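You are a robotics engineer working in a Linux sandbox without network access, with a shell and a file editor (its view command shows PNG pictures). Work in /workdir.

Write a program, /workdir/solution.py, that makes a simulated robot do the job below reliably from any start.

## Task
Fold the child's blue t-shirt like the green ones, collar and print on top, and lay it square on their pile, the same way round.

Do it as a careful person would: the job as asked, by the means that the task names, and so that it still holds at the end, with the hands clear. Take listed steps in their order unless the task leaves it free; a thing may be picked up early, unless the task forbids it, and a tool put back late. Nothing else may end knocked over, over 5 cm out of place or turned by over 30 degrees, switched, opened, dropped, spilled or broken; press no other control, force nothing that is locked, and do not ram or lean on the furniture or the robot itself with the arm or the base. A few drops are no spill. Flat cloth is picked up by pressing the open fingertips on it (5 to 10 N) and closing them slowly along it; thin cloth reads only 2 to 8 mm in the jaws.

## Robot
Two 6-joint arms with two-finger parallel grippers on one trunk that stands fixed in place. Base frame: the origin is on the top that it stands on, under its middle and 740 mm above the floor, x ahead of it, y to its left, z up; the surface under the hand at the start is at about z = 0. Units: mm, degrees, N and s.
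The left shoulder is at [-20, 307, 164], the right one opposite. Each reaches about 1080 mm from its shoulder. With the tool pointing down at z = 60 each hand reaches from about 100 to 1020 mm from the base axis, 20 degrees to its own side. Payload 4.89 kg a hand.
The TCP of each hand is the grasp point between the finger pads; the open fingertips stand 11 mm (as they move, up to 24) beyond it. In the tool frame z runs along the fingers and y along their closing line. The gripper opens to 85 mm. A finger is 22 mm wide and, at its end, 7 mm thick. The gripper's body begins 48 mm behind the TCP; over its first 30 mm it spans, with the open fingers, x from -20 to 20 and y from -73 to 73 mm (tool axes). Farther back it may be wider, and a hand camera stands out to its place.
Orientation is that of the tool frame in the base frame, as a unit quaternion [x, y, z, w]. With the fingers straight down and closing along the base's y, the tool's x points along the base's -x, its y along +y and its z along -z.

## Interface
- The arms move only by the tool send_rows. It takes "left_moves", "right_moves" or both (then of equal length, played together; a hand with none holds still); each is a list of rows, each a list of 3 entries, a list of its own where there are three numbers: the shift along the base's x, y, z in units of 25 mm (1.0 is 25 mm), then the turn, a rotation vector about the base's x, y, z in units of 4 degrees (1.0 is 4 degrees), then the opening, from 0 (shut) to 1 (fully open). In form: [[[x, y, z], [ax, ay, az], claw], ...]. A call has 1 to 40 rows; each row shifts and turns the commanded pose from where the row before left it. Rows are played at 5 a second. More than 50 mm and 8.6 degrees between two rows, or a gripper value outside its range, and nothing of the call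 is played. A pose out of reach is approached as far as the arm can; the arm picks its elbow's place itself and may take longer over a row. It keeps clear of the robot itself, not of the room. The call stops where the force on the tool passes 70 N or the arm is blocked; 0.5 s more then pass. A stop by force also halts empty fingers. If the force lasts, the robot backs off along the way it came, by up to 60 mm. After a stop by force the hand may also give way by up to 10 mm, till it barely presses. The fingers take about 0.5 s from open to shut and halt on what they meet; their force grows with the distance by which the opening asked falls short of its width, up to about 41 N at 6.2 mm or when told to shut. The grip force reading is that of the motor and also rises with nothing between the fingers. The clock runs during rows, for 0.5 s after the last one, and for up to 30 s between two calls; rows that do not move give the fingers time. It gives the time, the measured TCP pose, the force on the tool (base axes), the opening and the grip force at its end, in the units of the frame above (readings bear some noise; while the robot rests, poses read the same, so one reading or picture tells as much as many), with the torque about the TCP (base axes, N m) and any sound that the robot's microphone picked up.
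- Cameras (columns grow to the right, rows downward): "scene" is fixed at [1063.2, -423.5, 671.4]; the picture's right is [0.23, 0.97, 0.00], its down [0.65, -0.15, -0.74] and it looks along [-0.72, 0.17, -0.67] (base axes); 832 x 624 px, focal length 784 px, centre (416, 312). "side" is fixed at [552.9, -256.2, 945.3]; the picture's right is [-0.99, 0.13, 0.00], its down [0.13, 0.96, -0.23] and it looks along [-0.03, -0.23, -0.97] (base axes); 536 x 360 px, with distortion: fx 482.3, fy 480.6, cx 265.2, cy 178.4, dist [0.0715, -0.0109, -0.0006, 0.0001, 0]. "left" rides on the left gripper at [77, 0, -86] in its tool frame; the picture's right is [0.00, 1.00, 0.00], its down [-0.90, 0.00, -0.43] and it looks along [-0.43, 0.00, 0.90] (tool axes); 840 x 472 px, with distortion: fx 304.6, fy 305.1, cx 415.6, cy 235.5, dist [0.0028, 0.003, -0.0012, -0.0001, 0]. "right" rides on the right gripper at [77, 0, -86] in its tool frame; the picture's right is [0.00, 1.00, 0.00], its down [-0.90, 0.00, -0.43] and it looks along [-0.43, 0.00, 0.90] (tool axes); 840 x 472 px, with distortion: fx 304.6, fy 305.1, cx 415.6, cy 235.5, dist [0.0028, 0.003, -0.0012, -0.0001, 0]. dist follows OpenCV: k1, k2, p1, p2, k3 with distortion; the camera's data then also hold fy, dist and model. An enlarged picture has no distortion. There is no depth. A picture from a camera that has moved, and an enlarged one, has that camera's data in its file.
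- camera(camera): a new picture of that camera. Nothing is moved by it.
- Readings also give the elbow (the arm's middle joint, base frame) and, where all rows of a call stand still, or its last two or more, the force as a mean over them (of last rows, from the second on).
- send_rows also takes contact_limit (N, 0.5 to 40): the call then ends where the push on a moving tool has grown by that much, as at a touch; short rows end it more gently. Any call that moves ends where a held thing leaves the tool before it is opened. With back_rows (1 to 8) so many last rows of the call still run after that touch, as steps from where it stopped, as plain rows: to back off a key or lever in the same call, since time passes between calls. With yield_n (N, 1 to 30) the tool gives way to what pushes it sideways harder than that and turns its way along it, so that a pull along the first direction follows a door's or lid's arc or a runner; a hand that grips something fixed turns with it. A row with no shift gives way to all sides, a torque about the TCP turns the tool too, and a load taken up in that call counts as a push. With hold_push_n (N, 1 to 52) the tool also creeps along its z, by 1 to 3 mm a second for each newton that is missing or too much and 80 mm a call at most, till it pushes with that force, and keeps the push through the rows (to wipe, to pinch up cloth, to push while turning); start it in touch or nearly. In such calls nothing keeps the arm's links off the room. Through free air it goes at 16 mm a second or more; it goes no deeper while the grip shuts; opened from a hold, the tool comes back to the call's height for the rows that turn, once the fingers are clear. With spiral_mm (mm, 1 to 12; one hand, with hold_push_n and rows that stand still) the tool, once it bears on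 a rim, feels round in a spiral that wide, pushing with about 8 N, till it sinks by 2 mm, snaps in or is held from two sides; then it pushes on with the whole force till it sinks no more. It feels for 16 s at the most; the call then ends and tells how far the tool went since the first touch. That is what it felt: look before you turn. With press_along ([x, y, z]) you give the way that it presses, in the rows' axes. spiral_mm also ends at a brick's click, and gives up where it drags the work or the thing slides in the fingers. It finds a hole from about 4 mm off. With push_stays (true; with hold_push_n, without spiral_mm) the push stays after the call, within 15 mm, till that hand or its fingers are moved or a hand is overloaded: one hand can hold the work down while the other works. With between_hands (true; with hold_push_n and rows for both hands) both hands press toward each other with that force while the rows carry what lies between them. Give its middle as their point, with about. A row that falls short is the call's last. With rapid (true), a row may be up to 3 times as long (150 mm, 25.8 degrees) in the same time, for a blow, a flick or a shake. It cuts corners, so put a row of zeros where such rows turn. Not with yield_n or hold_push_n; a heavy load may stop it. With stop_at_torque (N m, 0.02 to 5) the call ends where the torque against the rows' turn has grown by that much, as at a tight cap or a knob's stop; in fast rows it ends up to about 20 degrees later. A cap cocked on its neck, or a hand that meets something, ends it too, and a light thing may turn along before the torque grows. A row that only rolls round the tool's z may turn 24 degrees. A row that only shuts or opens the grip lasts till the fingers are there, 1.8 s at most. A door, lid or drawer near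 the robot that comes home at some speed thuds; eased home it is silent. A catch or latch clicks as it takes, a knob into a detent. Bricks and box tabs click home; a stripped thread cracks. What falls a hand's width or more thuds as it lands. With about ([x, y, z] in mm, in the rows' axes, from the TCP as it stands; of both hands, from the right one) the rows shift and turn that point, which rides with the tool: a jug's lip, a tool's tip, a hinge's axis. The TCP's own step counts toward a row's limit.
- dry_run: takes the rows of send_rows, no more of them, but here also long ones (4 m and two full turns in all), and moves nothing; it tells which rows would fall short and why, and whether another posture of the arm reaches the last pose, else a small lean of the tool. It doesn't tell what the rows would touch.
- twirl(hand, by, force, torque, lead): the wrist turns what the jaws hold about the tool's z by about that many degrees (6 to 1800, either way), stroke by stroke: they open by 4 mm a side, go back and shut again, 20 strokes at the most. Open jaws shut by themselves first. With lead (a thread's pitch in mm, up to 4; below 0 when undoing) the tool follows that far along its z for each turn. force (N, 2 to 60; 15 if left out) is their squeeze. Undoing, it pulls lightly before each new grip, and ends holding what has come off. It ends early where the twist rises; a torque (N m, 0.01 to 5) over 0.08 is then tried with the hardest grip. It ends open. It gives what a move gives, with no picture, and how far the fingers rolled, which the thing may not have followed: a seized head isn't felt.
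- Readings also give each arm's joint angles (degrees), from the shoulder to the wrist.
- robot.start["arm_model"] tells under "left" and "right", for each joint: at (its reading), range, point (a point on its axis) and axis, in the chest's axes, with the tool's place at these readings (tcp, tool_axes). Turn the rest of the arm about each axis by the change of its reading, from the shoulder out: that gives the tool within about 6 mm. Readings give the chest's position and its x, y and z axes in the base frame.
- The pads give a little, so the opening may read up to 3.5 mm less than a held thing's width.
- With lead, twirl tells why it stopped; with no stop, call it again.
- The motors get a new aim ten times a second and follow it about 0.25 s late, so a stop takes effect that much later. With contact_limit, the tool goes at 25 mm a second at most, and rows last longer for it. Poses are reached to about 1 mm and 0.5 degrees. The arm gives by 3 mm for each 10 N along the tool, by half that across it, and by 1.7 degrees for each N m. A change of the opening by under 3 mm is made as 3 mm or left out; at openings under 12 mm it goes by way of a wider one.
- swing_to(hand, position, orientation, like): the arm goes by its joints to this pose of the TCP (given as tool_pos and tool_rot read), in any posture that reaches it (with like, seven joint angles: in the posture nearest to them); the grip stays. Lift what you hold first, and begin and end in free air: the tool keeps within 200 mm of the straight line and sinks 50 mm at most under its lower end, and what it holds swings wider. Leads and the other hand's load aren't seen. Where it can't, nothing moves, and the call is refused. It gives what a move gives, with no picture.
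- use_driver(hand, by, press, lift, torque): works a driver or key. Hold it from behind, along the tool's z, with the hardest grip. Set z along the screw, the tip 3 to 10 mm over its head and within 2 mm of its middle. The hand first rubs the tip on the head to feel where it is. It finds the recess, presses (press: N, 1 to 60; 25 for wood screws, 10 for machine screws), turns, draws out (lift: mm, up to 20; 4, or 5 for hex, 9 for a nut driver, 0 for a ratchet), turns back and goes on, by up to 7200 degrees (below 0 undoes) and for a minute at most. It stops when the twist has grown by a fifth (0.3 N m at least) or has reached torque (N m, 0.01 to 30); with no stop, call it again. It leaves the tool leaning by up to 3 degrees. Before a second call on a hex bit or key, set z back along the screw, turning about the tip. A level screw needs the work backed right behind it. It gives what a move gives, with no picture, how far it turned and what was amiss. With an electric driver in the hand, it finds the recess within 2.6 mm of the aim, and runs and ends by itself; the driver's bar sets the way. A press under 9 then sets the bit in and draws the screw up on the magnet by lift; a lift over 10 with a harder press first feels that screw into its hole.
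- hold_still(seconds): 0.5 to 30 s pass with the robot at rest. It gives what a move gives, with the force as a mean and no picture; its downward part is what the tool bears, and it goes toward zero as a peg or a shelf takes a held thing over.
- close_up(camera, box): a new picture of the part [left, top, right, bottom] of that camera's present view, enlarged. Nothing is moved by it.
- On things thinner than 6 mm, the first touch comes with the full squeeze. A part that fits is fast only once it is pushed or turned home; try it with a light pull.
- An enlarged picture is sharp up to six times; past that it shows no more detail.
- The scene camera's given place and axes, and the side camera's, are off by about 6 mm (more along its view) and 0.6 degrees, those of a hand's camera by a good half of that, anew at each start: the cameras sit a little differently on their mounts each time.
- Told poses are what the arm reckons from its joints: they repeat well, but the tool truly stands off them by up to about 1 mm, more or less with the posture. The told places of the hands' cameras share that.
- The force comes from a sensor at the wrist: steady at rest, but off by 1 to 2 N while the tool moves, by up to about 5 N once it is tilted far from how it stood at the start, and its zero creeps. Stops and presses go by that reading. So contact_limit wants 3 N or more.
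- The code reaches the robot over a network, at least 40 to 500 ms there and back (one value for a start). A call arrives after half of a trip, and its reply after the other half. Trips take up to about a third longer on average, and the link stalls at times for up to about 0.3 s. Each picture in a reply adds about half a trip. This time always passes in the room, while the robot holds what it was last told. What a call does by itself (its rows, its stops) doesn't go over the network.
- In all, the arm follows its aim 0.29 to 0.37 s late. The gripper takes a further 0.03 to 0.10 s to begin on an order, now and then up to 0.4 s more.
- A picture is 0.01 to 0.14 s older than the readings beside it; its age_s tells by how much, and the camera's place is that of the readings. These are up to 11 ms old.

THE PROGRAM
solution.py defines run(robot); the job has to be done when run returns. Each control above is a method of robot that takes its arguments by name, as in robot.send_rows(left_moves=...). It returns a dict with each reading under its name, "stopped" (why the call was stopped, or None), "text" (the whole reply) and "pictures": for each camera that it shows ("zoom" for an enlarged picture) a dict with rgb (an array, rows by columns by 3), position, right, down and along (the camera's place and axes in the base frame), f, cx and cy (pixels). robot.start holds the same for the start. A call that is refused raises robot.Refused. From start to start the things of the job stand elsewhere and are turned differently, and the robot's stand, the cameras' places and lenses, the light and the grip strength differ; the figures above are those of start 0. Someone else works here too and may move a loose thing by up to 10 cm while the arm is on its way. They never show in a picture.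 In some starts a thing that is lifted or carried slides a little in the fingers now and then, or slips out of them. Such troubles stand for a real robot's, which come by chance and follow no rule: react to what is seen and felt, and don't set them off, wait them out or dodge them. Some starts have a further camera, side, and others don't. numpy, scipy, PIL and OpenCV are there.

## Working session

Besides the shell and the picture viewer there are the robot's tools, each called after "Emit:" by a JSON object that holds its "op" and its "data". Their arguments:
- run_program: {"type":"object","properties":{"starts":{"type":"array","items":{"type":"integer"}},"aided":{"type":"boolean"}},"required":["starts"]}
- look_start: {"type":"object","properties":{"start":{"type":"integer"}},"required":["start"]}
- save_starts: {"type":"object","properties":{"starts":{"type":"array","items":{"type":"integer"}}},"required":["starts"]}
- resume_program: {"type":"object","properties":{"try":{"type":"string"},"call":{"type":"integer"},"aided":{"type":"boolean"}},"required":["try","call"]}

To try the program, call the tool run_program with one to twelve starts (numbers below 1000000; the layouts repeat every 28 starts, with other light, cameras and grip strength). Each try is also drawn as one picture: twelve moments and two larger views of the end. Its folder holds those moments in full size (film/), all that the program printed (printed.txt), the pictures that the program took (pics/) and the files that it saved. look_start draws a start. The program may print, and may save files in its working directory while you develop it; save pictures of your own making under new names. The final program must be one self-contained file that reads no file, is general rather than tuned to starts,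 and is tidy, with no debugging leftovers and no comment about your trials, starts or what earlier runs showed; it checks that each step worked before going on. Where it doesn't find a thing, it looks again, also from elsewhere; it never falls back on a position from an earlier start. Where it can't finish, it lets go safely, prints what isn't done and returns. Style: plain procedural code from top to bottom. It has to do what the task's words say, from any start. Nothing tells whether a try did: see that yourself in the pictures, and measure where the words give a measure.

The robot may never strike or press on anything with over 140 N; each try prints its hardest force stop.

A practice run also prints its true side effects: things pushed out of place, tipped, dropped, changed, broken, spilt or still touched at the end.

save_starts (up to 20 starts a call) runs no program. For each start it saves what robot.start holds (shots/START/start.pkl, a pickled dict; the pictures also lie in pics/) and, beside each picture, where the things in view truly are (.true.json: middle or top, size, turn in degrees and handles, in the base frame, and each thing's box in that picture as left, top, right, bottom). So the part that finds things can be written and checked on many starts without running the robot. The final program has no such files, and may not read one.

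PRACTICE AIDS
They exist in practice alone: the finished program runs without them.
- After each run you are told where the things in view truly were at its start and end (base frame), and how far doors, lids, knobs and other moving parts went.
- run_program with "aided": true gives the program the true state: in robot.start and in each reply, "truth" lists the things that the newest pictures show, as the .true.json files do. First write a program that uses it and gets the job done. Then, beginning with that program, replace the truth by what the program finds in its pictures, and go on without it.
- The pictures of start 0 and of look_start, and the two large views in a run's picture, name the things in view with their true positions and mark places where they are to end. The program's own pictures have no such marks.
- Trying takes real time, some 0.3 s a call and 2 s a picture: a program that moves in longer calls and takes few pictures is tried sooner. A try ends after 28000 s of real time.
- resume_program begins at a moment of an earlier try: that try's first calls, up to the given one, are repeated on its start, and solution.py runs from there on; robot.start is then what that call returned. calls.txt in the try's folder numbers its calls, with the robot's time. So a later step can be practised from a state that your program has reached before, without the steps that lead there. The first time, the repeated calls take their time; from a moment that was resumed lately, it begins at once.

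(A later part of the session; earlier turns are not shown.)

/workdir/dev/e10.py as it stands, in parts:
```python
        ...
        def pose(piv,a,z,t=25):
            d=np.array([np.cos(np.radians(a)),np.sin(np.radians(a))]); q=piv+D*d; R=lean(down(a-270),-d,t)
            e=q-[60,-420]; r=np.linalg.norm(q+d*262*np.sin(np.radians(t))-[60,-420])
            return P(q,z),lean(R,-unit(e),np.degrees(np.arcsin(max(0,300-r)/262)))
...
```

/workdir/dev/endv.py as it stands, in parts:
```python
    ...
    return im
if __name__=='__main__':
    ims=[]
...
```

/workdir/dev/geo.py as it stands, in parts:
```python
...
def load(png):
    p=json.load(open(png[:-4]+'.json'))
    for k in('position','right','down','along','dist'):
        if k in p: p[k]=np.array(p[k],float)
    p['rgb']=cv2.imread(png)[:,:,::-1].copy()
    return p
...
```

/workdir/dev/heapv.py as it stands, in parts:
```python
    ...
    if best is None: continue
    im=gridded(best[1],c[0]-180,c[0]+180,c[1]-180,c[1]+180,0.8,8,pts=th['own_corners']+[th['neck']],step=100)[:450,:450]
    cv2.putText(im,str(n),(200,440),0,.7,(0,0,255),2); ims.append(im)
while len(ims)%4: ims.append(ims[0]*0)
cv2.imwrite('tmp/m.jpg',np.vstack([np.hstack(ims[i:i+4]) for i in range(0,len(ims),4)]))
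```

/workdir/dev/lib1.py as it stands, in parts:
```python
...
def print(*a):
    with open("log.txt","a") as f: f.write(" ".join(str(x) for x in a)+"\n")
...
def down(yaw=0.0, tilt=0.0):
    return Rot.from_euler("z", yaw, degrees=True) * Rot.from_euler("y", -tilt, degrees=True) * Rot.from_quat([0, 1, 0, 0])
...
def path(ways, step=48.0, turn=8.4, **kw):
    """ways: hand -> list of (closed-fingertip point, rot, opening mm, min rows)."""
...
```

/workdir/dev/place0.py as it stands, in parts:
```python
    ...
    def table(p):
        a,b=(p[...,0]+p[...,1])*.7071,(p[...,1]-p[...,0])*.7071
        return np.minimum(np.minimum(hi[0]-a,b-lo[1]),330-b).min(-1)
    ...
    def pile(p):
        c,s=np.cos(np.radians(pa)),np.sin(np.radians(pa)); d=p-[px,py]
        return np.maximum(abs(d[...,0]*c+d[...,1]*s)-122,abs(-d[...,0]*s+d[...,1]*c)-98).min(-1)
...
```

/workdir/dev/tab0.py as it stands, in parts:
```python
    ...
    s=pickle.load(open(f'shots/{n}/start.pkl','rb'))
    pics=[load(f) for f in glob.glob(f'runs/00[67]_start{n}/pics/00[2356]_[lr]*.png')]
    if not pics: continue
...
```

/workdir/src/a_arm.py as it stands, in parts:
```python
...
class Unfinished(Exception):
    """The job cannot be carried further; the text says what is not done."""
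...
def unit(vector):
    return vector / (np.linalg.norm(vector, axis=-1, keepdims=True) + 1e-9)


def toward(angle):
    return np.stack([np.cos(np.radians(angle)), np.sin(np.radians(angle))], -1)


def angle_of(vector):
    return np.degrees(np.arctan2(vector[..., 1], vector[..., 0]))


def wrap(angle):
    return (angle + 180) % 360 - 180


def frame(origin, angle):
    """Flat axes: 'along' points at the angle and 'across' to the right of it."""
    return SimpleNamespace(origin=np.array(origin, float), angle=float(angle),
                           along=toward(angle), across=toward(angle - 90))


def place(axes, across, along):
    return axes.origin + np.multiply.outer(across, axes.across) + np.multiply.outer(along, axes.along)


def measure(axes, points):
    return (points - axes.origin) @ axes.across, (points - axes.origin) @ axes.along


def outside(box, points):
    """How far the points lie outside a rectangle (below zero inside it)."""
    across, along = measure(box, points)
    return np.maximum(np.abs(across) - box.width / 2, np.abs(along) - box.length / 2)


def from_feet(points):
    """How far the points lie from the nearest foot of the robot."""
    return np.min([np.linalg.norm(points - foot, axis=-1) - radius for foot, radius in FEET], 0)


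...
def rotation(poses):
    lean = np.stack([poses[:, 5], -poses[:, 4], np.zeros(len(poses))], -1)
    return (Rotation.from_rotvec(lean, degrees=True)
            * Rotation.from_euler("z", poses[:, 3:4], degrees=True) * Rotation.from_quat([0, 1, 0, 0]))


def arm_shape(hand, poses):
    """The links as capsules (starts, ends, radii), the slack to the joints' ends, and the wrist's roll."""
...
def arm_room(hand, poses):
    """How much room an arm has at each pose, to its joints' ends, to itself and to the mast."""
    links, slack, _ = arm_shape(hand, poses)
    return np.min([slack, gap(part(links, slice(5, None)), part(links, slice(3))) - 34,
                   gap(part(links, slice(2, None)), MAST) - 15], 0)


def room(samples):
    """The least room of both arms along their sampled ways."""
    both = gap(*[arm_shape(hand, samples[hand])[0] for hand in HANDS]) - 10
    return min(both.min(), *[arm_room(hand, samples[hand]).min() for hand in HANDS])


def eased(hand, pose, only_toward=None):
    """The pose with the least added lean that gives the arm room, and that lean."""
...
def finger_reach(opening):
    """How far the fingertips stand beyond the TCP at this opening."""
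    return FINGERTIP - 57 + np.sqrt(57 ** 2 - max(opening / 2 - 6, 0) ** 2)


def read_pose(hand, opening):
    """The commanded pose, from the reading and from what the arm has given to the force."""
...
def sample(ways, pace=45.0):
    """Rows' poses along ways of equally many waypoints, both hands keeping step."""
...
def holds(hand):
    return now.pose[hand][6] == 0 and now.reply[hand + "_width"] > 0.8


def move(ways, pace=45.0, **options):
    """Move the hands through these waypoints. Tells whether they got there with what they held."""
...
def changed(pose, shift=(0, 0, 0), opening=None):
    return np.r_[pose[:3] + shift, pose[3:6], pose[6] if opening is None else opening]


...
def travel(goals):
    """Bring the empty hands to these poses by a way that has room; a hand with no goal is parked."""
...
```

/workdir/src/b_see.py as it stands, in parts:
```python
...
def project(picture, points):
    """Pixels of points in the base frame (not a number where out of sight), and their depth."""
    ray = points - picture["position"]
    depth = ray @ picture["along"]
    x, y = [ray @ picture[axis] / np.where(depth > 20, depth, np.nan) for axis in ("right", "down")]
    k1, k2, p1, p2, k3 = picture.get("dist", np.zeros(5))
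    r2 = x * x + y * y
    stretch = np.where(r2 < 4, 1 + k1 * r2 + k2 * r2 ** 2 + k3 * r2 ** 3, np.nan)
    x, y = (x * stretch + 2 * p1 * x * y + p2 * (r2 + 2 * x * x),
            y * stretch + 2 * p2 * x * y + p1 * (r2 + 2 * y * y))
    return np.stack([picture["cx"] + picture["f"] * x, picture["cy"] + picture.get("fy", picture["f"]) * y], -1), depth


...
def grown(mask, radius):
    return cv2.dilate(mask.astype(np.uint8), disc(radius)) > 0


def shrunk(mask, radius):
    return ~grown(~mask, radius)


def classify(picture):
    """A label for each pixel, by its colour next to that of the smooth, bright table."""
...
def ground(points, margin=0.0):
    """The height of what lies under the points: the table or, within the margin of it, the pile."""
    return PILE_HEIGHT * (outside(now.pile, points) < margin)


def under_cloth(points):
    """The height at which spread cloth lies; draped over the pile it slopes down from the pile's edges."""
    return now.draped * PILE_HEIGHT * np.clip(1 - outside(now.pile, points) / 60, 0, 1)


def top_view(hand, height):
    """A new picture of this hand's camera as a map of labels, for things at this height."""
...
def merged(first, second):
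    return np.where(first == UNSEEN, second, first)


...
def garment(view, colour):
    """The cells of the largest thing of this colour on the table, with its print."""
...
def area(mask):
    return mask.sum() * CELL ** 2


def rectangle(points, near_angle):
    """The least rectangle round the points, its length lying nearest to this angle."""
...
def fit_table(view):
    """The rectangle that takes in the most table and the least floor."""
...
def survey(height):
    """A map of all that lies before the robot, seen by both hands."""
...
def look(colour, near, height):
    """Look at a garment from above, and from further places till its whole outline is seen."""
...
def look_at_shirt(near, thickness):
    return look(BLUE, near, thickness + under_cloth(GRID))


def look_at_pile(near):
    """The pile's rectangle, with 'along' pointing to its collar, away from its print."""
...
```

```bash
cd /workdir; cat > src/c_shape.py <<'E'
# ---------------------------------------------------------------- the shirt's shape

HALF_OUTLINE = np.array([(0, 0), (80, 0), (157, 0), (157, 130), (157, 255), (205, 258), (237, 325),
                         (135, 385), (50, 425), (0, 330), (0, 200), (0, 100)], float)
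OUTLINE = np.vstack([HALF_OUTLINE, HALF_OUTLINE * [-1, 1]])


def farthest(points, direction, depth=3.0):
    """The middle of the points that lie farthest in a direction."""
    extent = points @ direction
    return points[extent > extent.max() - depth].mean(0)


def sleeves_of_heap(seen):
    """Tips and inward directions of the sleeves, left then right, where the heap fans out from its print."""
    if len(seen.print) < 40:
        return None
    apex = farthest(seen.print, unit(seen.print.mean(0) - seen.points.mean(0)), 30)
    rays = seen.points - apex
    distance = np.linalg.norm(rays, axis=1)
    bearing = wrap(angle_of(rays) - angle_of(rays.mean(0)))
    far = distance > 165
    if far.sum() < 100 or not 50 < np.ptp(bearing[far]) < 125:
        return None
    sleeves = []
    for side in (1, -1):
        lobe = far & (side * bearing > (side * bearing[far]).max() - 11)
        if not 175 < distance[lobe].max() < 275:
            return None
        end = seen.points[lobe & (distance > distance[lobe].max() - 35)].mean(0)
        inward = unit(apex - end)
        sleeves.append((end - inward * ((end - seen.points[lobe]) @ inward).max(), angle_of(inward)))
    return sleeves


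def sleeves_of_spread(seen, site):
    """The same for a shirt that lies roughly spread on its site."""
    upper = seen.points[measure(site, seen.points)[1] > 200]
    if len(upper) < 100:
        return None
    tips = [farthest(upper, side * site.across) for side in (-1, 1)]
    if np.linalg.norm(tips[1] - tips[0]) < 350:
        return None
    return [(tip, angle_of(upper[np.linalg.norm(upper - tip, axis=1) < 60].mean(0) - tip)) for tip in tips]


def hem_of(seen, site):
    """Axes in the middle of the hem, with its width, if the hem lies straight and free."""
    left, right = [farthest(seen.points, side * site.across - site.along, 2) for side in (-1, 1)]
    hem = frame((left + right) / 2, angle_of(right - left) + 90)
    hem.width = np.linalg.norm(right - left)
    across, along = measure(hem, seen.points)
    filled = ((np.abs(across) < hem.width / 2) & (along > 0) & (along < 100)).sum() * CELL ** 2 / (100 * hem.width + 1)
    note("hem", hem.origin, hem.angle, hem.width, filled, along.min())  #D
    return hem if 255 < hem.width < 345 and filled > 0.85 and along.min() > -35 else None


def edge_at(points, axes, across, side=1):
    """How far along the axes the cloth reaches at this place across them (with side -1, backward)."""
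    offsets, along = measure(axes, points)
    near = np.abs(offsets - across) < 6
    return side * (side * along[near]).max() if near.any() else np.nan


def collar_of(seen, axes):
    """The middle between the two points of the neck, and how unequally far they reach."""
    across, along = measure(axes, seen.points)
    places = np.round(across[along > along.max() - 50].mean()) + np.arange(-80, 81, 2)
    reach = np.nan_to_num([edge_at(seen.points, axes, u) for u in places], nan=along.max() - 100)
    left, middle, right = reach[:-52], ndimage.uniform_filter1d(reach, 15)[26:-26], reach[52:]
    best = np.argmax(left + right - middle - 0.1 * np.abs(places[26:-26] - places.mean()))
    return place(axes, places[26 + best], (left[best] + right[best]) / 2), abs(left[best] - right[best])


def body_of(seen, site):
    """Axes from the middle of the hem to that of the collar, with the length between them."""
    hem = np.mean([farthest(seen.points, side * site.across - site.along, 2) for side in (-1, 1)], 0)
    collar, uneven = collar_of(seen, site)
    body = frame(hem, angle_of(collar - hem))
    body.length, body.uneven = np.linalg.norm(collar - hem), uneven
    return body


def flaws_of_spread(seen, site):
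    """By how much, in all, the shirt falls short of lying flat on its face with its sleeves out."""
    hem = hem_of(seen, site)
    if hem is None or len(seen.print) > 40:
        return np.inf
    body = body_of(seen, site)
    across = measure(body, seen.points)[0]
    note("spread", body.origin, body.angle, body.length, body.uneven, across.min(), across.max(), area(seen.mask))  #D
    shortfalls = [412 - 12 * now.draped - body.length, body.uneven - 14, 295 - hem.width,
                  (215 + across.min()) / 2, (215 - across.max()) / 2]
    return np.maximum(shortfalls, 0).sum()


def choose_site(angle):
    """Where to spread the shirt, its collar pointing about at this angle: axes at the hem, and their merit."""
    hems = np.stack(np.meshgrid(np.arange(80, 680, 5.0), np.arange(-200, 201, 5.0)), -1).reshape(-1, 2)
    best = None
    for turn in range(-15, 16, 5):
        axes = frame((0, 0), angle + turn)
        cloth = hems[:, None] + place(axes, *OUTLINE.T)
        swept = np.concatenate([cloth, hems[:, None] + place(axes, 0, [500])], 1)
        from_pile = outside(now.pile, cloth).min(1)
        middle = hems + 212 * axes.along
        merit = (np.min([10 - outside(now.table, cloth).max(1), from_feet(swept).min(1) - 45], 0).clip(max=45)
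                 + 0.3 * from_pile.clip(0, 50) - 0.3 * abs(turn) - 0.02 * np.abs(middle[:, 0] - 390)
                 - 0.0006 * middle[:, 1] ** 2)
        pick = np.argmax(merit)
        if best is None or merit[pick] > best.merit:
            best = frame(hems[pick], angle + turn)
            best.merit, best.draped = merit[pick], bool(from_pile[pick] < -15)
    return best


E
cat > src/d_hold.py <<'E'
# ---------------------------------------------------------------- holding cloth

def grip(spot, closing, opening, thickness, way, lean=(0, 0), turns=(0,)):
    """A pinch and the way to carry it.

    The jaws close along the angle 'closing', or turned from it by one of 'turns'.
    A waypoint is (place, height, lean, turn of the wrist since the pinch).
    """
    fingers = spot + np.outer([-1, 1], toward(closing)) * opening / 2
    height = max(ground(fingers, 10).max(), under_cloth(spot)) + thickness
    poses = [np.r_[spot, height, 0, lean, opening]]
    poses += [np.r_[point, z, turn, tilt, 0] for point, z, tilt, turn in way]
    return SimpleNamespace(way=np.array(poses), closing=closing, turns=turns)


def ways_for(hand, job):
    """The few best ways for this hand to carry out a grip, with their costs."""
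    found = []
    for turn, flip in itertools.product(job.turns, (90, -90)):
        way = job.way.copy()
        way[:, 3] += job.closing + turn + flip
        roll = arm_shape(hand, way)[2]
        way[:, 3] -= 360 * SIDE[hand] * np.round((roll.max() + roll.min()) / 720)
        way, leans = zip(*[eased(hand, pose, None if i else job.closing + turn + 90) for i, pose in enumerate(way)])
        way = np.array(way)
        cost = 0.15 * abs(turn) + 0.15 * leans[0] + 0.15 * np.mean(leans)
        found.append((min(arm_room(hand, way).min(), 14) - cost, cost, way))
    return [entry[1:] for entry in sorted(found, key=lambda entry: -entry[0])[:4]]


def plan_grips(*jobs):
    """Share one or two grips out to the hands. Gives each hand's way, and the plan's merit."""
    best = {}, -np.inf
    for hands in itertools.permutations(HANDS, len(jobs)):
        for choice in itertools.product(*[ways_for(hand, job) for hand, job in zip(hands, jobs)]):
            costs, ways = zip(*choice)
            plan = dict(zip(hands, ways))
            least = room(sample({hand: plan.get(hand, [PARK[hand]] * len(ways[0])) for hand in HANDS}))
            merit = min(least, 14) + 0.05 * min(least, 80) + 2 * min(least, 0) - sum(costs)
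            if merit > best[1]:
                best = plan, merit
    note("plan", best[1], *[(hand, way[0], way[-1]) for hand, way in best[0].items()])  #D
    return best


def still_there(plan, seen):
    """Whether the hands' cameras, close above their spots, see the shirt where it was seen before."""
    for hand, way in plan.items():
        view = top_view(hand, 8 + under_cloth(GRID))
        near = (np.linalg.norm(GRID - way[0][:2], axis=-1) < 90) & (view != UNSEEN) & (seen.view != UNSEEN)
        bare = shrunk((view == TABLE) | (view == GREEN), 2)
        wrong = near & (bare & shrunk(seen.mask, 7) | (view == BLUE) & ~grown(seen.mask, 11))
        note("still", hand, area(wrong), area(near))  #D
        if area(wrong) > 900:
            return False
    return True


def along_fingers(pose, distance):
    return rotation(pose[None]).apply([0, 0, distance])[0]


def pinch(plan, seen):
    """Press the open fingertips on the cloth and close them. Tells whether every hand has cloth."""
    spots = {}
    for hand, way in plan.items():
        corner = 11 * np.sin(np.radians(np.linalg.norm(way[0][4:6])))
        spots[hand] = changed(way[0], along_fingers(way[0], FINGERTIP - finger_reach(way[0][6])) + [0, 0, corner])
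    if not travel({hand: changed(spot, (0, 0, 70)) for hand, spot in spots.items()}) or not still_there(plan, seen):
        return False
    move({hand: [spot] for hand, spot in spots.items()}, pace=25)
    for rows in (3, 4, 6, 8):
        move({hand: [now.pose[hand]] * rows for hand in plan}, hold_push_n=7, press_along=[0, 0, -1])
        if min(now.reply[hand + "_ft_force"][2] for hand in plan) > 3.5:
            break
    opening = max(spot[6] for spot in spots.values())
    steps = [share * opening for share in (0.7, 0.45) if share * opening > 13] + [0]
    move({hand: [changed(now.pose[hand], along_fingers(now.pose[hand], finger_reach(opening) - finger_reach(step)), step)
                 for step in steps] for hand in plan})
    if all(holds(hand) for hand in plan):
        return True
    release(plan)
    return False


def release(plan):
    """Open the jaws and draw the fingers out of the cloth."""
    ways = {}
    for hand, way in plan.items():
        opened = changed(now.pose[hand], opening=way[0][6])
        back = along_fingers(opened, -30)
        ways[hand] = [opened, changed(opened, back + [0, 0, 8]), changed(opened, back + [0, 0, 60])]
    move(ways)


def carry(plan, first=1, last=None, pace=35.0):
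    return move({hand: way[first:last] for hand, way in plan.items()}, pace)


def put_down(plan, backward):
    """After a mishap, lower what is still held along the rest of its way, or back along the way it came."""
    at = np.argmin(sum(np.linalg.norm(way[:, :3] - now.pose[hand][:3], axis=1) for hand, way in plan.items()))
    ways = {hand: way[max(at - 1, 0)::-1] if backward else way[min(at + 1, len(way) - 1):] for hand, way in plan.items()}
    move({hand: [changed(pose, (0, 0, 4), 0) for pose in way] for hand, way in ways.items()})


def stretch(plan, at):
    """Draw the hands apart till the cloth is taut, and keep them as far apart from waypoint 'at' on."""
    middle = np.mean([now.pose[hand][:2] for hand in HANDS], 0)
    outward = {hand: np.r_[unit(now.pose[hand][:2] - middle), 0] for hand in HANDS}
    move({hand: [changed(now.pose[hand], 65 * outward[hand])] for hand in HANDS}, pace=10, contact_limit=3)
    for hand, way in plan.items():
        way[at:, :3] += outward[hand] * ((now.pose[hand][:3] - way[at, :3]) @ outward[hand] - 4)
    return all(holds(hand) for hand in HANDS)


def lay_out(plan, taut_at):
    """Lift, stretch and lay down what both hands hold. Tells whether they kept hold of it."""
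    kept = carry(plan, 1, taut_at + 1, 45) and stretch(plan, taut_at) and carry(plan, taut_at + 1, pace=40)
    if not kept:
        put_down(plan, backward=False)
    release(plan)
    return kept


def fold(plan, pace):
    """Carry a fold through, or take it back if a hand loses its cloth. Tells which."""
    kept = carry(plan, pace=pace)
    if not kept:
        put_down(plan, backward=True)
    release(plan)
    return kept


E
cat > src/e_steps.py <<'E'
# ---------------------------------------------------------------- the steps of the job

UPRIGHT = (0, 0)


def sleeve_plan(sleeves, site, tries):
    """Lift the shirt by its sleeves and lay it down hem first, face down."""
    tips = np.array([tip for tip, _ in sleeves])
    raised = PILE_HEIGHT * site.draped
    turn = wrap(site.angle - 90 - angle_of(tips[1] - tips[0]))
    halfway = frame((tips.mean(0) + place(site, 0, 40)) / 2, site.angle - turn / 2)
    jobs = []
    for side, (tip, inward) in zip((-1, 1), sleeves):
        spot = tip + (17 + 4 * tries) * toward(inward)
        twist = wrap(site.angle + 90 * side - inward - turn) + turn
        way = [(spot, 130, UPRIGHT, 0), (place(halfway, side * 135, 0), 290, UPRIGHT, twist / 2),
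               (place(site, side * 170, 40), 365, UPRIGHT, twist)]
        way += [(place(site, side * 170, along), z, UPRIGHT, twist)
                for along, z in ((55, 276), (110, 191 + raised / 2), (270, 36 + raised), (350, 12 + raised))]
        jobs.append(grip(spot, inward, 44, 10, way, turns=(0, -30, 30, -60, 60, 90)))
    return plan_grips(*jobs)


def hem_plan(hem, site, tries):
    """Lift the hem till the collar tips over, then draw the shirt out flat."""
    top = 292 + 0.8 * PILE_HEIGHT * now.draped
    start = measure(site, hem.origin)[1]
    course = [(start + 90, 200), (start + 190, top - 20), (start + 270, top), (start + 352, top - 10),
              (start + 210, top - 25), (140, 165), (50, 50), (10, 8)]
    jobs = []
    for side in (-1, 1):
        spot = place(hem, side * (hem.width / 2 - 19), 11 + 4 * tries)
        way = [(spot, 60, UPRIGHT, 0)]
        for along, z in course:
            point = place(site, side * (hem.width / 2 - 22), along)
            way.append((point, z + (z < 100) * ground(point, 25), UPRIGHT, wrap(site.angle - hem.angle)))
        jobs.append(grip(spot, hem.angle, 28 + 5 * tries, 4, way))
    return plan_grips(*jobs)


def spread_shirt(near):
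    """Get the shirt to lie flat on its face. Gives its site and the last look at it."""
    site, misses = None, 0
    seen = look_at_shirt(near, 12)
    for _ in range(7):
        sleeves = site and sleeves_of_spread(seen, site) or sleeves_of_heap(seen)
        if not sleeves:
            raise Unfinished("the shirt's sleeves are not to be found")
        choices = [(each, *sleeve_plan(sleeves, each, misses)) for each in map(choose_site, (0, 180))]
        chosen, plan, _ = max(choices, key=lambda choice: choice[0].merit + choice[2])
        note("site", chosen.origin, chosen.angle, chosen.merit, chosen.draped, [(c[0].merit, c[2]) for c in choices])  #D
        if not pinch(plan, seen):
            misses += 1
            seen = look_at_shirt(seen.points.mean(0), 12)
            continue
        site, misses = chosen, 0
        now.draped = site.draped
        lay_out(plan, 3)
        for tries in range(3):
            seen = look_at_shirt(place(site, 0, 230), 5)
            hem = hem_of(seen, site)
            if hem is None:
                break
            plan, _ = hem_plan(hem, site, tries)
            if pinch(plan, seen):
                lay_out(plan, 3)
                seen = look_at_shirt(place(site, 0, 230), 5)
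                if flaws_of_spread(seen, site) < 25:
                    return site, seen
                break
    raise Unfinished("the shirt could not be spread flat")


def flap_grip(body, side, edge, half_width, tries):
    """Take the flap's edge and lay it over the fold line."""
    outward = side * body.across
    inset = 10 + 4 * tries
    spot = edge - inset * outward
    for _ in range(20):
        if outside(now.table, spot) > -12:
            spot, inset = spot - 3 * outward, inset + 3
    across, along = measure(body, spot)
    line = place(body, side * half_width, along)
    low, high = under_cloth(spot), under_cloth(line)
    radius = np.hypot(side * across - half_width, high - low) - 4
    end = line - (radius + 2) * outward
    landing = max(under_cloth(end), ground(end, 25)) + 10
    way = [(line + (spot - line) * np.cos(arc) if arc < np.pi / 2 else line + (line - end) * np.cos(arc),
            0.85 * radius * np.sin(arc) + np.interp(arc, [0, np.pi / 2, np.pi], [low + 4, high + 7, landing]),
            15 * arc / np.pi * outward, 0) for arc in np.radians([35, 70, 105, 140, 180])]
    return grip(spot, angle_of(outward), 28 + 5 * tries, 4, way, turns=(0, -25, 25))


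def fold_side(site, seen, side):
    """Fold in all that lies beyond the fold line on one side. Gives the last look."""
    middle = None
    for tries in range(5):
        body = body_of(seen, site)
        middle = site.hem if middle is None else middle
        body = frame(middle, angle_of(place(body, 0, body.length) - middle))
        across, along = measure(body, seen.points)
        jobs = []
        for zone, half_width in ((np.abs(along - 28) < 5, now.pile.width / 2 - 11), (along > 235, now.pile.width / 2 - 5)):
            beyond = (side * across[zone]).max() - half_width if zone.any() else 0
            note("beyond", side, beyond)  #D
            if beyond > 24:
                jobs.append(flap_grip(body, side, farthest(seen.points[zone], side * body.across), half_width, tries))
        if not jobs:
            return seen
        plan, _ = plan_grips(*jobs)
        if pinch(plan, seen):
            fold(plan, 25)
        seen = look_at_shirt(place(site, 0, 230), 7)
    raise Unfinished("a side of the shirt could not be folded in")


def fold_in_half(site, seen):
    """Lay the collar over the hem, so that the shirt gets the pile's length. Gives the last look."""
    for tries in range(4):
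        body = body_of(seen, site)
        note("strip", body.origin, body.angle, body.length, body.uneven)  #D
        if body.length < 300:
            return seen
        across, along = measure(body, seen.points)
        upper = across[along > body.length - 90]
        middle = (np.percentile(upper, 2) + np.percentile(upper, 98)) / 2
        line = body.length - now.pile.length + 2
        jobs = []
        for side in (-1, 1):
            offset = middle + side * 66
            start = edge_at(seen.points, body, offset) - 17 - 5 * tries
            spot, end = place(body, offset, start), place(body, offset, 2 * line - start)
            inward = -10 * side * body.across
            tilt = np.clip(from_feet(end) / 4 - 25, 0, 30) * body.along
            way = [(place(body, offset, line + (start - line) * np.cos(arc)),
                    0.8 * (start - line) * np.sin(arc)
                    + np.interp(arc, [0, np.pi], [under_cloth(spot) + 6, ground(end, 25) + 18]),
                    inward + tilt * arc / np.pi, 0) for arc in np.radians([25, 55, 90, 125, 155, 180])]
            jobs.append(grip(spot, body.angle, 36 + 5 * tries, 6, way, lean=inward))
        plan, _ = plan_grips(*jobs)
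        if pinch(plan, seen):
            fold(plan, 35)
        seen = look_at_shirt(place(site, 0, 160), 15)
    raise Unfinished("the shirt could not be folded in half")


TAIL = 57.0
TOW = 140.0


def towing_way(pivot, heading, targets, final, height):
    """Waypoints that tow the folded shirt by its raised fold.

    Its tail stays on the ground like the wheels of a cart: it turns on the spot
    about a pivot near the tail, and goes straight to each target in turn.
    """
    course, start = [(pivot, heading)], heading
    for target in [*targets, None]:
        turn = wrap((final if target is None else angle_of(target - pivot)) - heading)
        course += [(pivot, each) for each in heading + np.linspace(0, turn, 2 + int(abs(turn) / 20))[1:]]
        heading += turn
        if target is not None:
            legs = 2 + int(np.linalg.norm(target - pivot) / 70)
            course += [(each, heading) for each in np.linspace(pivot, target, legs)[1:]]
            pivot = target
    way = []
    for point, angle in course:
        nose = point + TOW * toward(angle)
        height = max(height, 70 + PILE_HEIGHT * np.clip((120 - outside(now.pile, nose)) / 70, 0, 1))
        way.append((nose, height, -25 * toward(angle), angle - start))
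    return way


def towing_plan(packet, tries):
    """Choose the place before the pile from which the shirt is best drawn onto it, and plan the tow."""
    heading, final = packet.angle + 180, now.pile.angle + 180
    pivot = place(packet, 0, packet.length / 2 - TAIL)
    goal = place(now.pile, 0, now.pile.length / 2 - TAIL)
    spot = place(packet, 0, packet.fold + 13 + 4 * tries)
    routes = []
    for distance, bend in itertools.product(range(120, 330, 40), range(-90, 91, 15)):
        via = goal + distance * toward(now.pile.angle + bend)
        way = towing_way(pivot, heading, [via, goal], final, 70)
        noses = np.array([point for point, *_ in way])
        turns = np.array([turn for *_, turn in way])
        middles = noses - 90 * toward(heading + turns)
        tightest = min(from_feet(middles).min() - 125, from_feet(noses).min() - 90,
                       -outside(now.table, noses - TOW * toward(heading + turns)).max() - 100)
        cost = (0.25 * abs(bend) + 0.06 * np.abs(np.diff(turns)).sum() + 0.02 * np.linalg.norm(via - pivot)
                + max(-tightest, 0) + 0.15 * max(90 - outside(now.pile, np.linspace(pivot, via, 6)).min(), 0))
        routes.append((cost, via, way))
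    best = None
    for cost, via, way in sorted(routes, key=lambda route: route[0])[:6]:
        plan, merit = plan_grips(grip(spot, heading, 34 + 5 * tries, 12, way))
        if best is None or merit - cost > best[0]:
            best = merit - cost, plan, via
    note("tow", best[0], best[2], goal)  #D
    return best[1:]


def felt_pivot(hand, expected, heading, height):
    """Where the towing hand's camera sees the middle of the shirt's tail."""
    view = top_view(hand, height)
    points = GRID[((view == BLUE) | (view == PRINT)) & (np.linalg.norm(GRID - expected, axis=-1) < 150)]
    behind = (now.pose[hand][:2] - points) @ toward(heading)
    if len(points) > 2000:
        tail = points[behind > np.percentile(behind, 99) - 100]
        note("pivot", expected, tail.mean(0), len(tail) * 4)  #D
        if np.linalg.norm(tail.mean(0) - expected) < 50:
            return tail.mean(0)
    return expected


def tow(plan, packet, via):
    """Draw the held shirt onto the pile, steering by sight. Tells whether the hand kept hold of it."""
    (hand, planned), = plan.items()
    heading, final = packet.angle + 180, now.pile.angle + 180
    pivot = place(packet, 0, packet.length / 2 - TAIL)
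    goal = place(now.pile, 0, now.pile.length / 2 - TAIL)
    yaw, height = planned[0][3], 70
    for targets, ending, level in (([via], angle_of(goal - via), 20), ([goal], final, PILE_HEIGHT + 18)):
        way = towing_way(pivot, heading, targets, ending, height)
        poses = [eased(hand, np.r_[point, z, yaw + turn, lean, 0])[0] for point, z, lean, turn in way]
        if not move({hand: poses}, 35):
            return False
        yaw, height = poses[-1][3], poses[-1][2]
        pivot = felt_pivot(hand, targets[0], ending, level)
        heading = angle_of(now.pose[hand][:2] - pivot)
        yaw += wrap(heading - ending)
    aside = 0.3 * measure(now.pile, pivot)[0]
    end = place(now.pile, aside, packet.length / -2 + 19)
    return move({hand: [eased(hand, np.r_[end, PILE_HEIGHT + 16, poses[-1][3], -25 * toward(final), 0])[0]]}, 20)


def packet_of(seen):
    """The folded shirt's rectangle, with 'along' pointing to its collar, and where its fold is."""
    if len(seen.print) < 100:
        raise Unfinished("the folded shirt's print is not on top")
    packet = rectangle(seen.points, angle_of(seen.points.mean(0) - seen.print.mean(0)))
    packet.fold = edge_at(seen.points, packet, 0, -1)
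    note("packet", packet.origin, packet.angle, packet.width, packet.length, area(seen.mask))  #D
    return packet


def lay_on_pile(seen):
    now.pile = look_at_pile(now.pile.origin)
    note("pile", now.pile.origin, now.pile.angle, now.pile.width, now.pile.length)  #D
    for tries in range(4):
        packet = packet_of(seen)
        plan, via = towing_plan(packet, tries)
        if pinch(plan, seen):
            tow(plan, packet, via)
            release(plan)
            packet_of(look(BLUE, now.pile.origin, PILE_HEIGHT + 14))
            return
        seen = look_at_shirt(packet.origin, 15)
    raise Unfinished("the folded shirt could not be picked up")


def find_things():
    """Find the table and the pile. Gives the rough place of the blue shirt."""
    view = survey(0.0)
    now.table = fit_table(view)
    found = {}
    for colour in (GREEN, BLUE):
        mask = garment(view, colour)
        found[colour] = GRID[mask].mean(0) if area(mask) > 3000 else np.array([250.0, 0])
    now.pile = look_at_pile(found[GREEN])
    note("table", now.table.origin, now.table.angle, now.table.width, now.table.length)  #D
    note("pile", now.pile.origin, now.pile.angle, now.pile.width, now.pile.length)  #D
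    return found[BLUE]


def run(robot):
    robot = logged(robot)  #D
    now.robot, now.reply, now.draped = robot, robot.start, False
    now.pose = {hand: read_pose(hand, OPEN) for hand in HANDS}
    try:
        site, seen = spread_shirt(find_things())
        site.hem = body_of(seen, site).origin
        seen = fold_side(site, seen, -1)
        seen = fold_side(site, seen, 1)
        seen = fold_in_half(site, seen)
        lay_on_pile(seen)
    except Unfinished as reason:
        print("Not done: %s." % reason)
    travel({})
E
cat > src/z_dev.py <<'E'


def _f(x):
    if isinstance(x, (list, tuple)): return "(" + " ".join(_f(v) for v in x) + ")"
    if isinstance(x, np.ndarray): return _f(x.tolist())
    if isinstance(x, (float, np.floating)): return "%.0f" % x if abs(x) > 9.5 else "%.1f" % x
    return str(x)
def note(*a):
    with open("log.txt", "a") as f: f.write(" ".join(_f(x) for x in a) + "\n")
COLS = np.array([(0,0,0),(70,70,70),(200,200,200),(220,120,40),(40,160,40),(60,220,255)], np.uint8)
def keep(picture, hand, height, view):
    import pickle, sys
    k = now.__dict__.setdefault("k", 0); now.k += 1
    fr = sys._getframe(2); names = []
    while fr and len(names) < 6: names.append(fr.f_code.co_name); fr = fr.f_back
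    tag = names[0] if names[0] in ("survey", "still_there", "felt_pivot") else next((n for n in names if n not in ("view_from", "look", "look_at_shirt")), "x")
    pic = dict(picture); pic["rgb"] = cv2.imencode(".jpg", picture["rgb"], [1, 96])[1]
    pickle.dump(dict(pic=pic, hand=hand, pose=dict(now.pose), pile=now.pile, table=now.table, draped=now.draped, view=cv2.imencode(".png", view)[1],
                     height=float(np.min(height))), open("k_%03d_%s.pkl" % (k, tag), "wb"))
    note("  pic", k, tag, hand)
class logged:
    def __init__(s, robot): s.r = robot; s.start = robot.start; s.Refused = robot.Refused; s.n = 0
    def send_rows(s, **kw):
        import time; t = time.time(); r = s.r.send_rows(**kw); s.n += 1
        note("  #%d t=%.1f real %.0f" % (s.n, r["time"], time.time() - t), *[(h[0], r[h + "_tool_pos"], "w%.1f" % r[h + "_width"], "F", r[h + "_ft_force"], "off%.0f" % np.linalg.norm(read_pose(h, 0)[:3] - now.pose[h][:3])) for h in HANDS if h + "_moves" in kw], (r["stopped"] or "")[:110])
        return r
    def camera(s, **kw):
        r = s.r.camera(**kw); s.n += 1
        for th in r.get("truth", []):
            if "blue" in th["name"]: note("   T", th["own_corners"] + [th["neck"]], "%.2f" % th["lies_open"], th["top_z"])
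        return r
    def __getattr__(s, name): s.n += 1; return getattr(s.r, name)
E
cat > dev/build.py <<'E'
import sys,glob,re
final='final' in sys.argv
src=''.join(open(f).read() for f in sorted(glob.glob('/workdir/src/[a-y]_*.py')))
if final: src=''.join(l for l in src.splitlines(True) if not l.rstrip().endswith('#D'))
else: src+=open('/workdir/src/z_dev.py').read()
out=next((a for a in sys.argv[1:] if a.endswith('.py')),'/workdir/solution.py')
open(out,'w').write(src); compile(src,'s','exec'); print(out,len(src.splitlines()),'lines')
E
python dev/build.py /workdir/dev/sol.py
cat > dev/t_see.py <<'E'
import sys,glob,pickle,json,os,time; sys.path.insert(0,'/workdir/dev')
from sol import *
import sol,geo
sol.note=lambda *a: print(' ',*[sol._f(x) for x in a])
def vw(p,h):
    lab=classify(p); px=np.nan_to_num(project(p,np.dstack([GRID,np.broadcast_to(h,GRID.shape[:2])]))[0],nan=-9).astype(np.float32)
    return cv2.remap(lab,px[...,0],px[...,1],0)
def seen_of(v,c=BLUE):
    m=garment(v,c); return SimpleNamespace(view=v,mask=m,points=GRID[m],print=GRID[m&(v==PRINT)])
def px(p): return (int((798-p[1])/2),int((998-p[0])/2))
def img(v,m=None):
    im=sol.COLS[v]
    if m is not None: im[grown(m,1)&~m]=(0,0,255)
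    return np.ascontiguousarray(im[::-1,::-1])
def box(im,b,c=(255,0,255)): cv2.polylines(im,[np.array([px(place(b,a*b.width/2,d*b.length/2)) for a,d in((1,1),(1,-1),(-1,-1),(-1,1))])],True,c,1)
def truth(n):
    T={}
    for f in sorted(glob.glob(f'/workdir/shots/{n}/pics/*.true.json')):
        for x in json.load(open(f))['things']: T[(x['name'],x['centre'][2])]=x
    return [x for k,x in T.items() if 'blue' in k[0]][0],sorted([x for k,x in T.items() if 'green' in k[0]],key=lambda x:x['centre'][2])
if __name__=='__main__':
  ims=[]; L={}
  for n in (2,5,6,7,9,12,14,15,16,18,20,21,23,25,27):
    fs=sorted(glob.glob(f'runs/00[67]_start{n}/pics/00[2356]_[lr]*.png')); pics=[geo.load(f) for f in fs]
    v=np.zeros(GRID.shape[:2],np.uint8)
    for p in pics: v=merged(v,vw(p,0.))
    t=time.time(); now.table=fit_table(v); t=time.time()-t
    b,g=truth(n)
    near=lambda c:min(pics,key=lambda p:np.linalg.norm(p['position'][:2]-c[:2]-np.array([60,0])))
    s=seen_of(vw(near(np.array(g[0]['centre'] if g else (130,-215))),34.),GREEN)
    now.pile=rectangle(s.points,angle_of(s.points.mean(0)-s.print.mean(0)))
    print(n,'%.1fs'%t,'pile',sol._f([now.pile.origin,now.pile.angle-90,now.pile.width,now.pile.length,len(s.print),np.linalg.norm(s.points.mean(0)-s.print.mean(0))]),[(x['centre'],x['yaw']) for x in g])
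    hv=vw(near(np.array(b['centre'])),12.); h=seen_of(hv); sl=sleeves_of_heap(h)
    im=img(hv,h.mask); box(im,now.table); box(im,now.pile)
    for tip,a in sl or []: cv2.line(im,px(tip),px(tip+40*toward(a)),(0,0,255),2)
    for c in b['own_corners'][2:]: cv2.circle(im,px(c),2,(0,255,0),-1)
    for a in (0,180):
        st=choose_site(a); print('   site',sol._f([st.origin,st.angle,st.merit,st.draped]))
        cv2.polylines(im,[np.array([px(q) for q in place(st,*np.vstack([HALF_OUTLINE[:9],HALF_OUTLINE[:9][::-1]*[-1,1]]).T)])],True,(0,0,255) if a else (0,255,255),1)
    cv2.putText(im,str(n),(160,120),0,.8,(0,255,255),2)
    y0=130 if b['centre'][1]>-100 else 280
    ims.append(im[90:520,y0:y0+480])
  while len(ims)%4: ims.append(ims[0]*0)
  cv2.imwrite('tmp/m.jpg',np.vstack([np.hstack(ims[i:i+4]) for i in range(0,len(ims),4)]),[1,90])
E
python dev/t_see.py
```

```text
/workdir/dev/sol.py 1057 lines
2 0.3s pile ((126 -210) 54 180 218 1418 37) []
   site ((105 40) 15 11 False)
   site ((510 20) 165 4.2 True)
5 0.2s pile ((451 56) -222 181 219 1551 39) [([450.0, 46.0, 10.0], 135.0), ([454.0, 57.0, 31.0], 138.0)]
   site ((130 20) -5.0 39 True)
   site ((540 -20) 165 27 True)
6 0.2s pile ((406 -24) -233 188 222 1500 44) [([401.0, -23.0, 10.0], 124.0), ([410.0, -18.0, 31.0], 127.0)]
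   site ((125 5.0) -15 28 True)
   site ((530 15) 195 20 True)
7 0.3s pile ((432 -572) 66 188 222 1489 47) [([424.0, -578.0, 10.0], 66.0), ([434.0, -579.0, 31.0], 69.0)]
   site ((140 -15) 0.0 59 False)
   site ((610 -80) 180 56 False)
9 0.2s pile ((469 -7.9) -247 190 223 1584 42) [([463.0, -10.0, 10.0], 110.0), ([466.0, -1.0, 31.0], 113.0)]
   site ((135 20) -5.0 41 True)
   site ((545 -20) 165 30 True)
12 0.2s pile ((415 41) -241 182 216 1473 39) [([400.0, 29.0, 10.0], 116.0), ([406.0, 36.0, 31.0], 119.0)]
   site ((130 25) 0.0 41 True)
   site ((545 -15) 165 33 True)
14 0.2s pile ((410 -664) 45 192 235 1600 53) [([403.0, -649.0, 10.0], 46.0), ([415.0, -653.0, 31.0], 48.0)]
   site ((135 -20) 0.0 59 False)
   site ((605 -85) 180 56 False)
15 0.2s pile ((367 -22) -198 178 218 1466 47) [([365.0, -25.0, 10.0], 159.0), ([366.0, -17.0, 31.0], 162.0)]
   site ((100 -50) 0.0 11 True)
   site ((510 -10) 195 6.5 True)
16 0.3s pile ((516 274) -194 182 223 1530 43) [([517.0, 265.0, 10.0], 164.0), ([517.0, 275.0, 31.0], 166.0)]
   site ((150 -120) 0.0 51 False)
   site ((625 -60) 180 57 False)
18 0.2s pile ((510 -6.4) -212 181 227 1497 49) [([512.0, -13.0, 10.0], 145.0), ([510.0, 3.0, 31.0], 147.0)]
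   site ((130 25) -5.0 40 True)
   site ((545 -20) 165 30 True)
20 0.2s pile ((472 -23) -221 186 228 1499 47) [([468.0, -32.0, 10.0], 137.0), ([471.0, -18.0, 31.0], 140.0)]
   site ((135 20) -5.0 41 True)
   site ((545 -20) 165 30 True)
21 0.2s pile ((407 26) -233 184 219 1511 40) [([395.0, 26.0, 10.0], 125.0), ([405.0, 30.0, 31.0], 127.0)]
   site ((125 0.0) -15 27 True)
   site ((530 15) 195 20 True)
23 0.2s pile ((453 -56) -217 182 222 1524 45) [([450.0, -64.0, 10.0], 140.0), ([451.0, -49.0, 31.0], 143.0)]
   site ((100 -50) 0.0 11 True)
   site ((265 -65) 180 7.6 False)
25 0.2s pile ((454 -35) -227 182 225 1371 44) [([448.0, -42.0, 10.0], 131.0), ([453.0, -33.0, 31.0], 134.0)]
   site ((95 -50) -5.0 10 True)
   site ((265 -65) 180 6.2 False)
27 0.2s pile ((427 -11) -238 188 222 1520 45) [([425.0, -16.0, 10.0], 119.0), ([432.0, -10.0, 31.0], 122.0)]
   site ((135 20) -5.0 41 True)
   site ((545 -20) 165 30 True)
```

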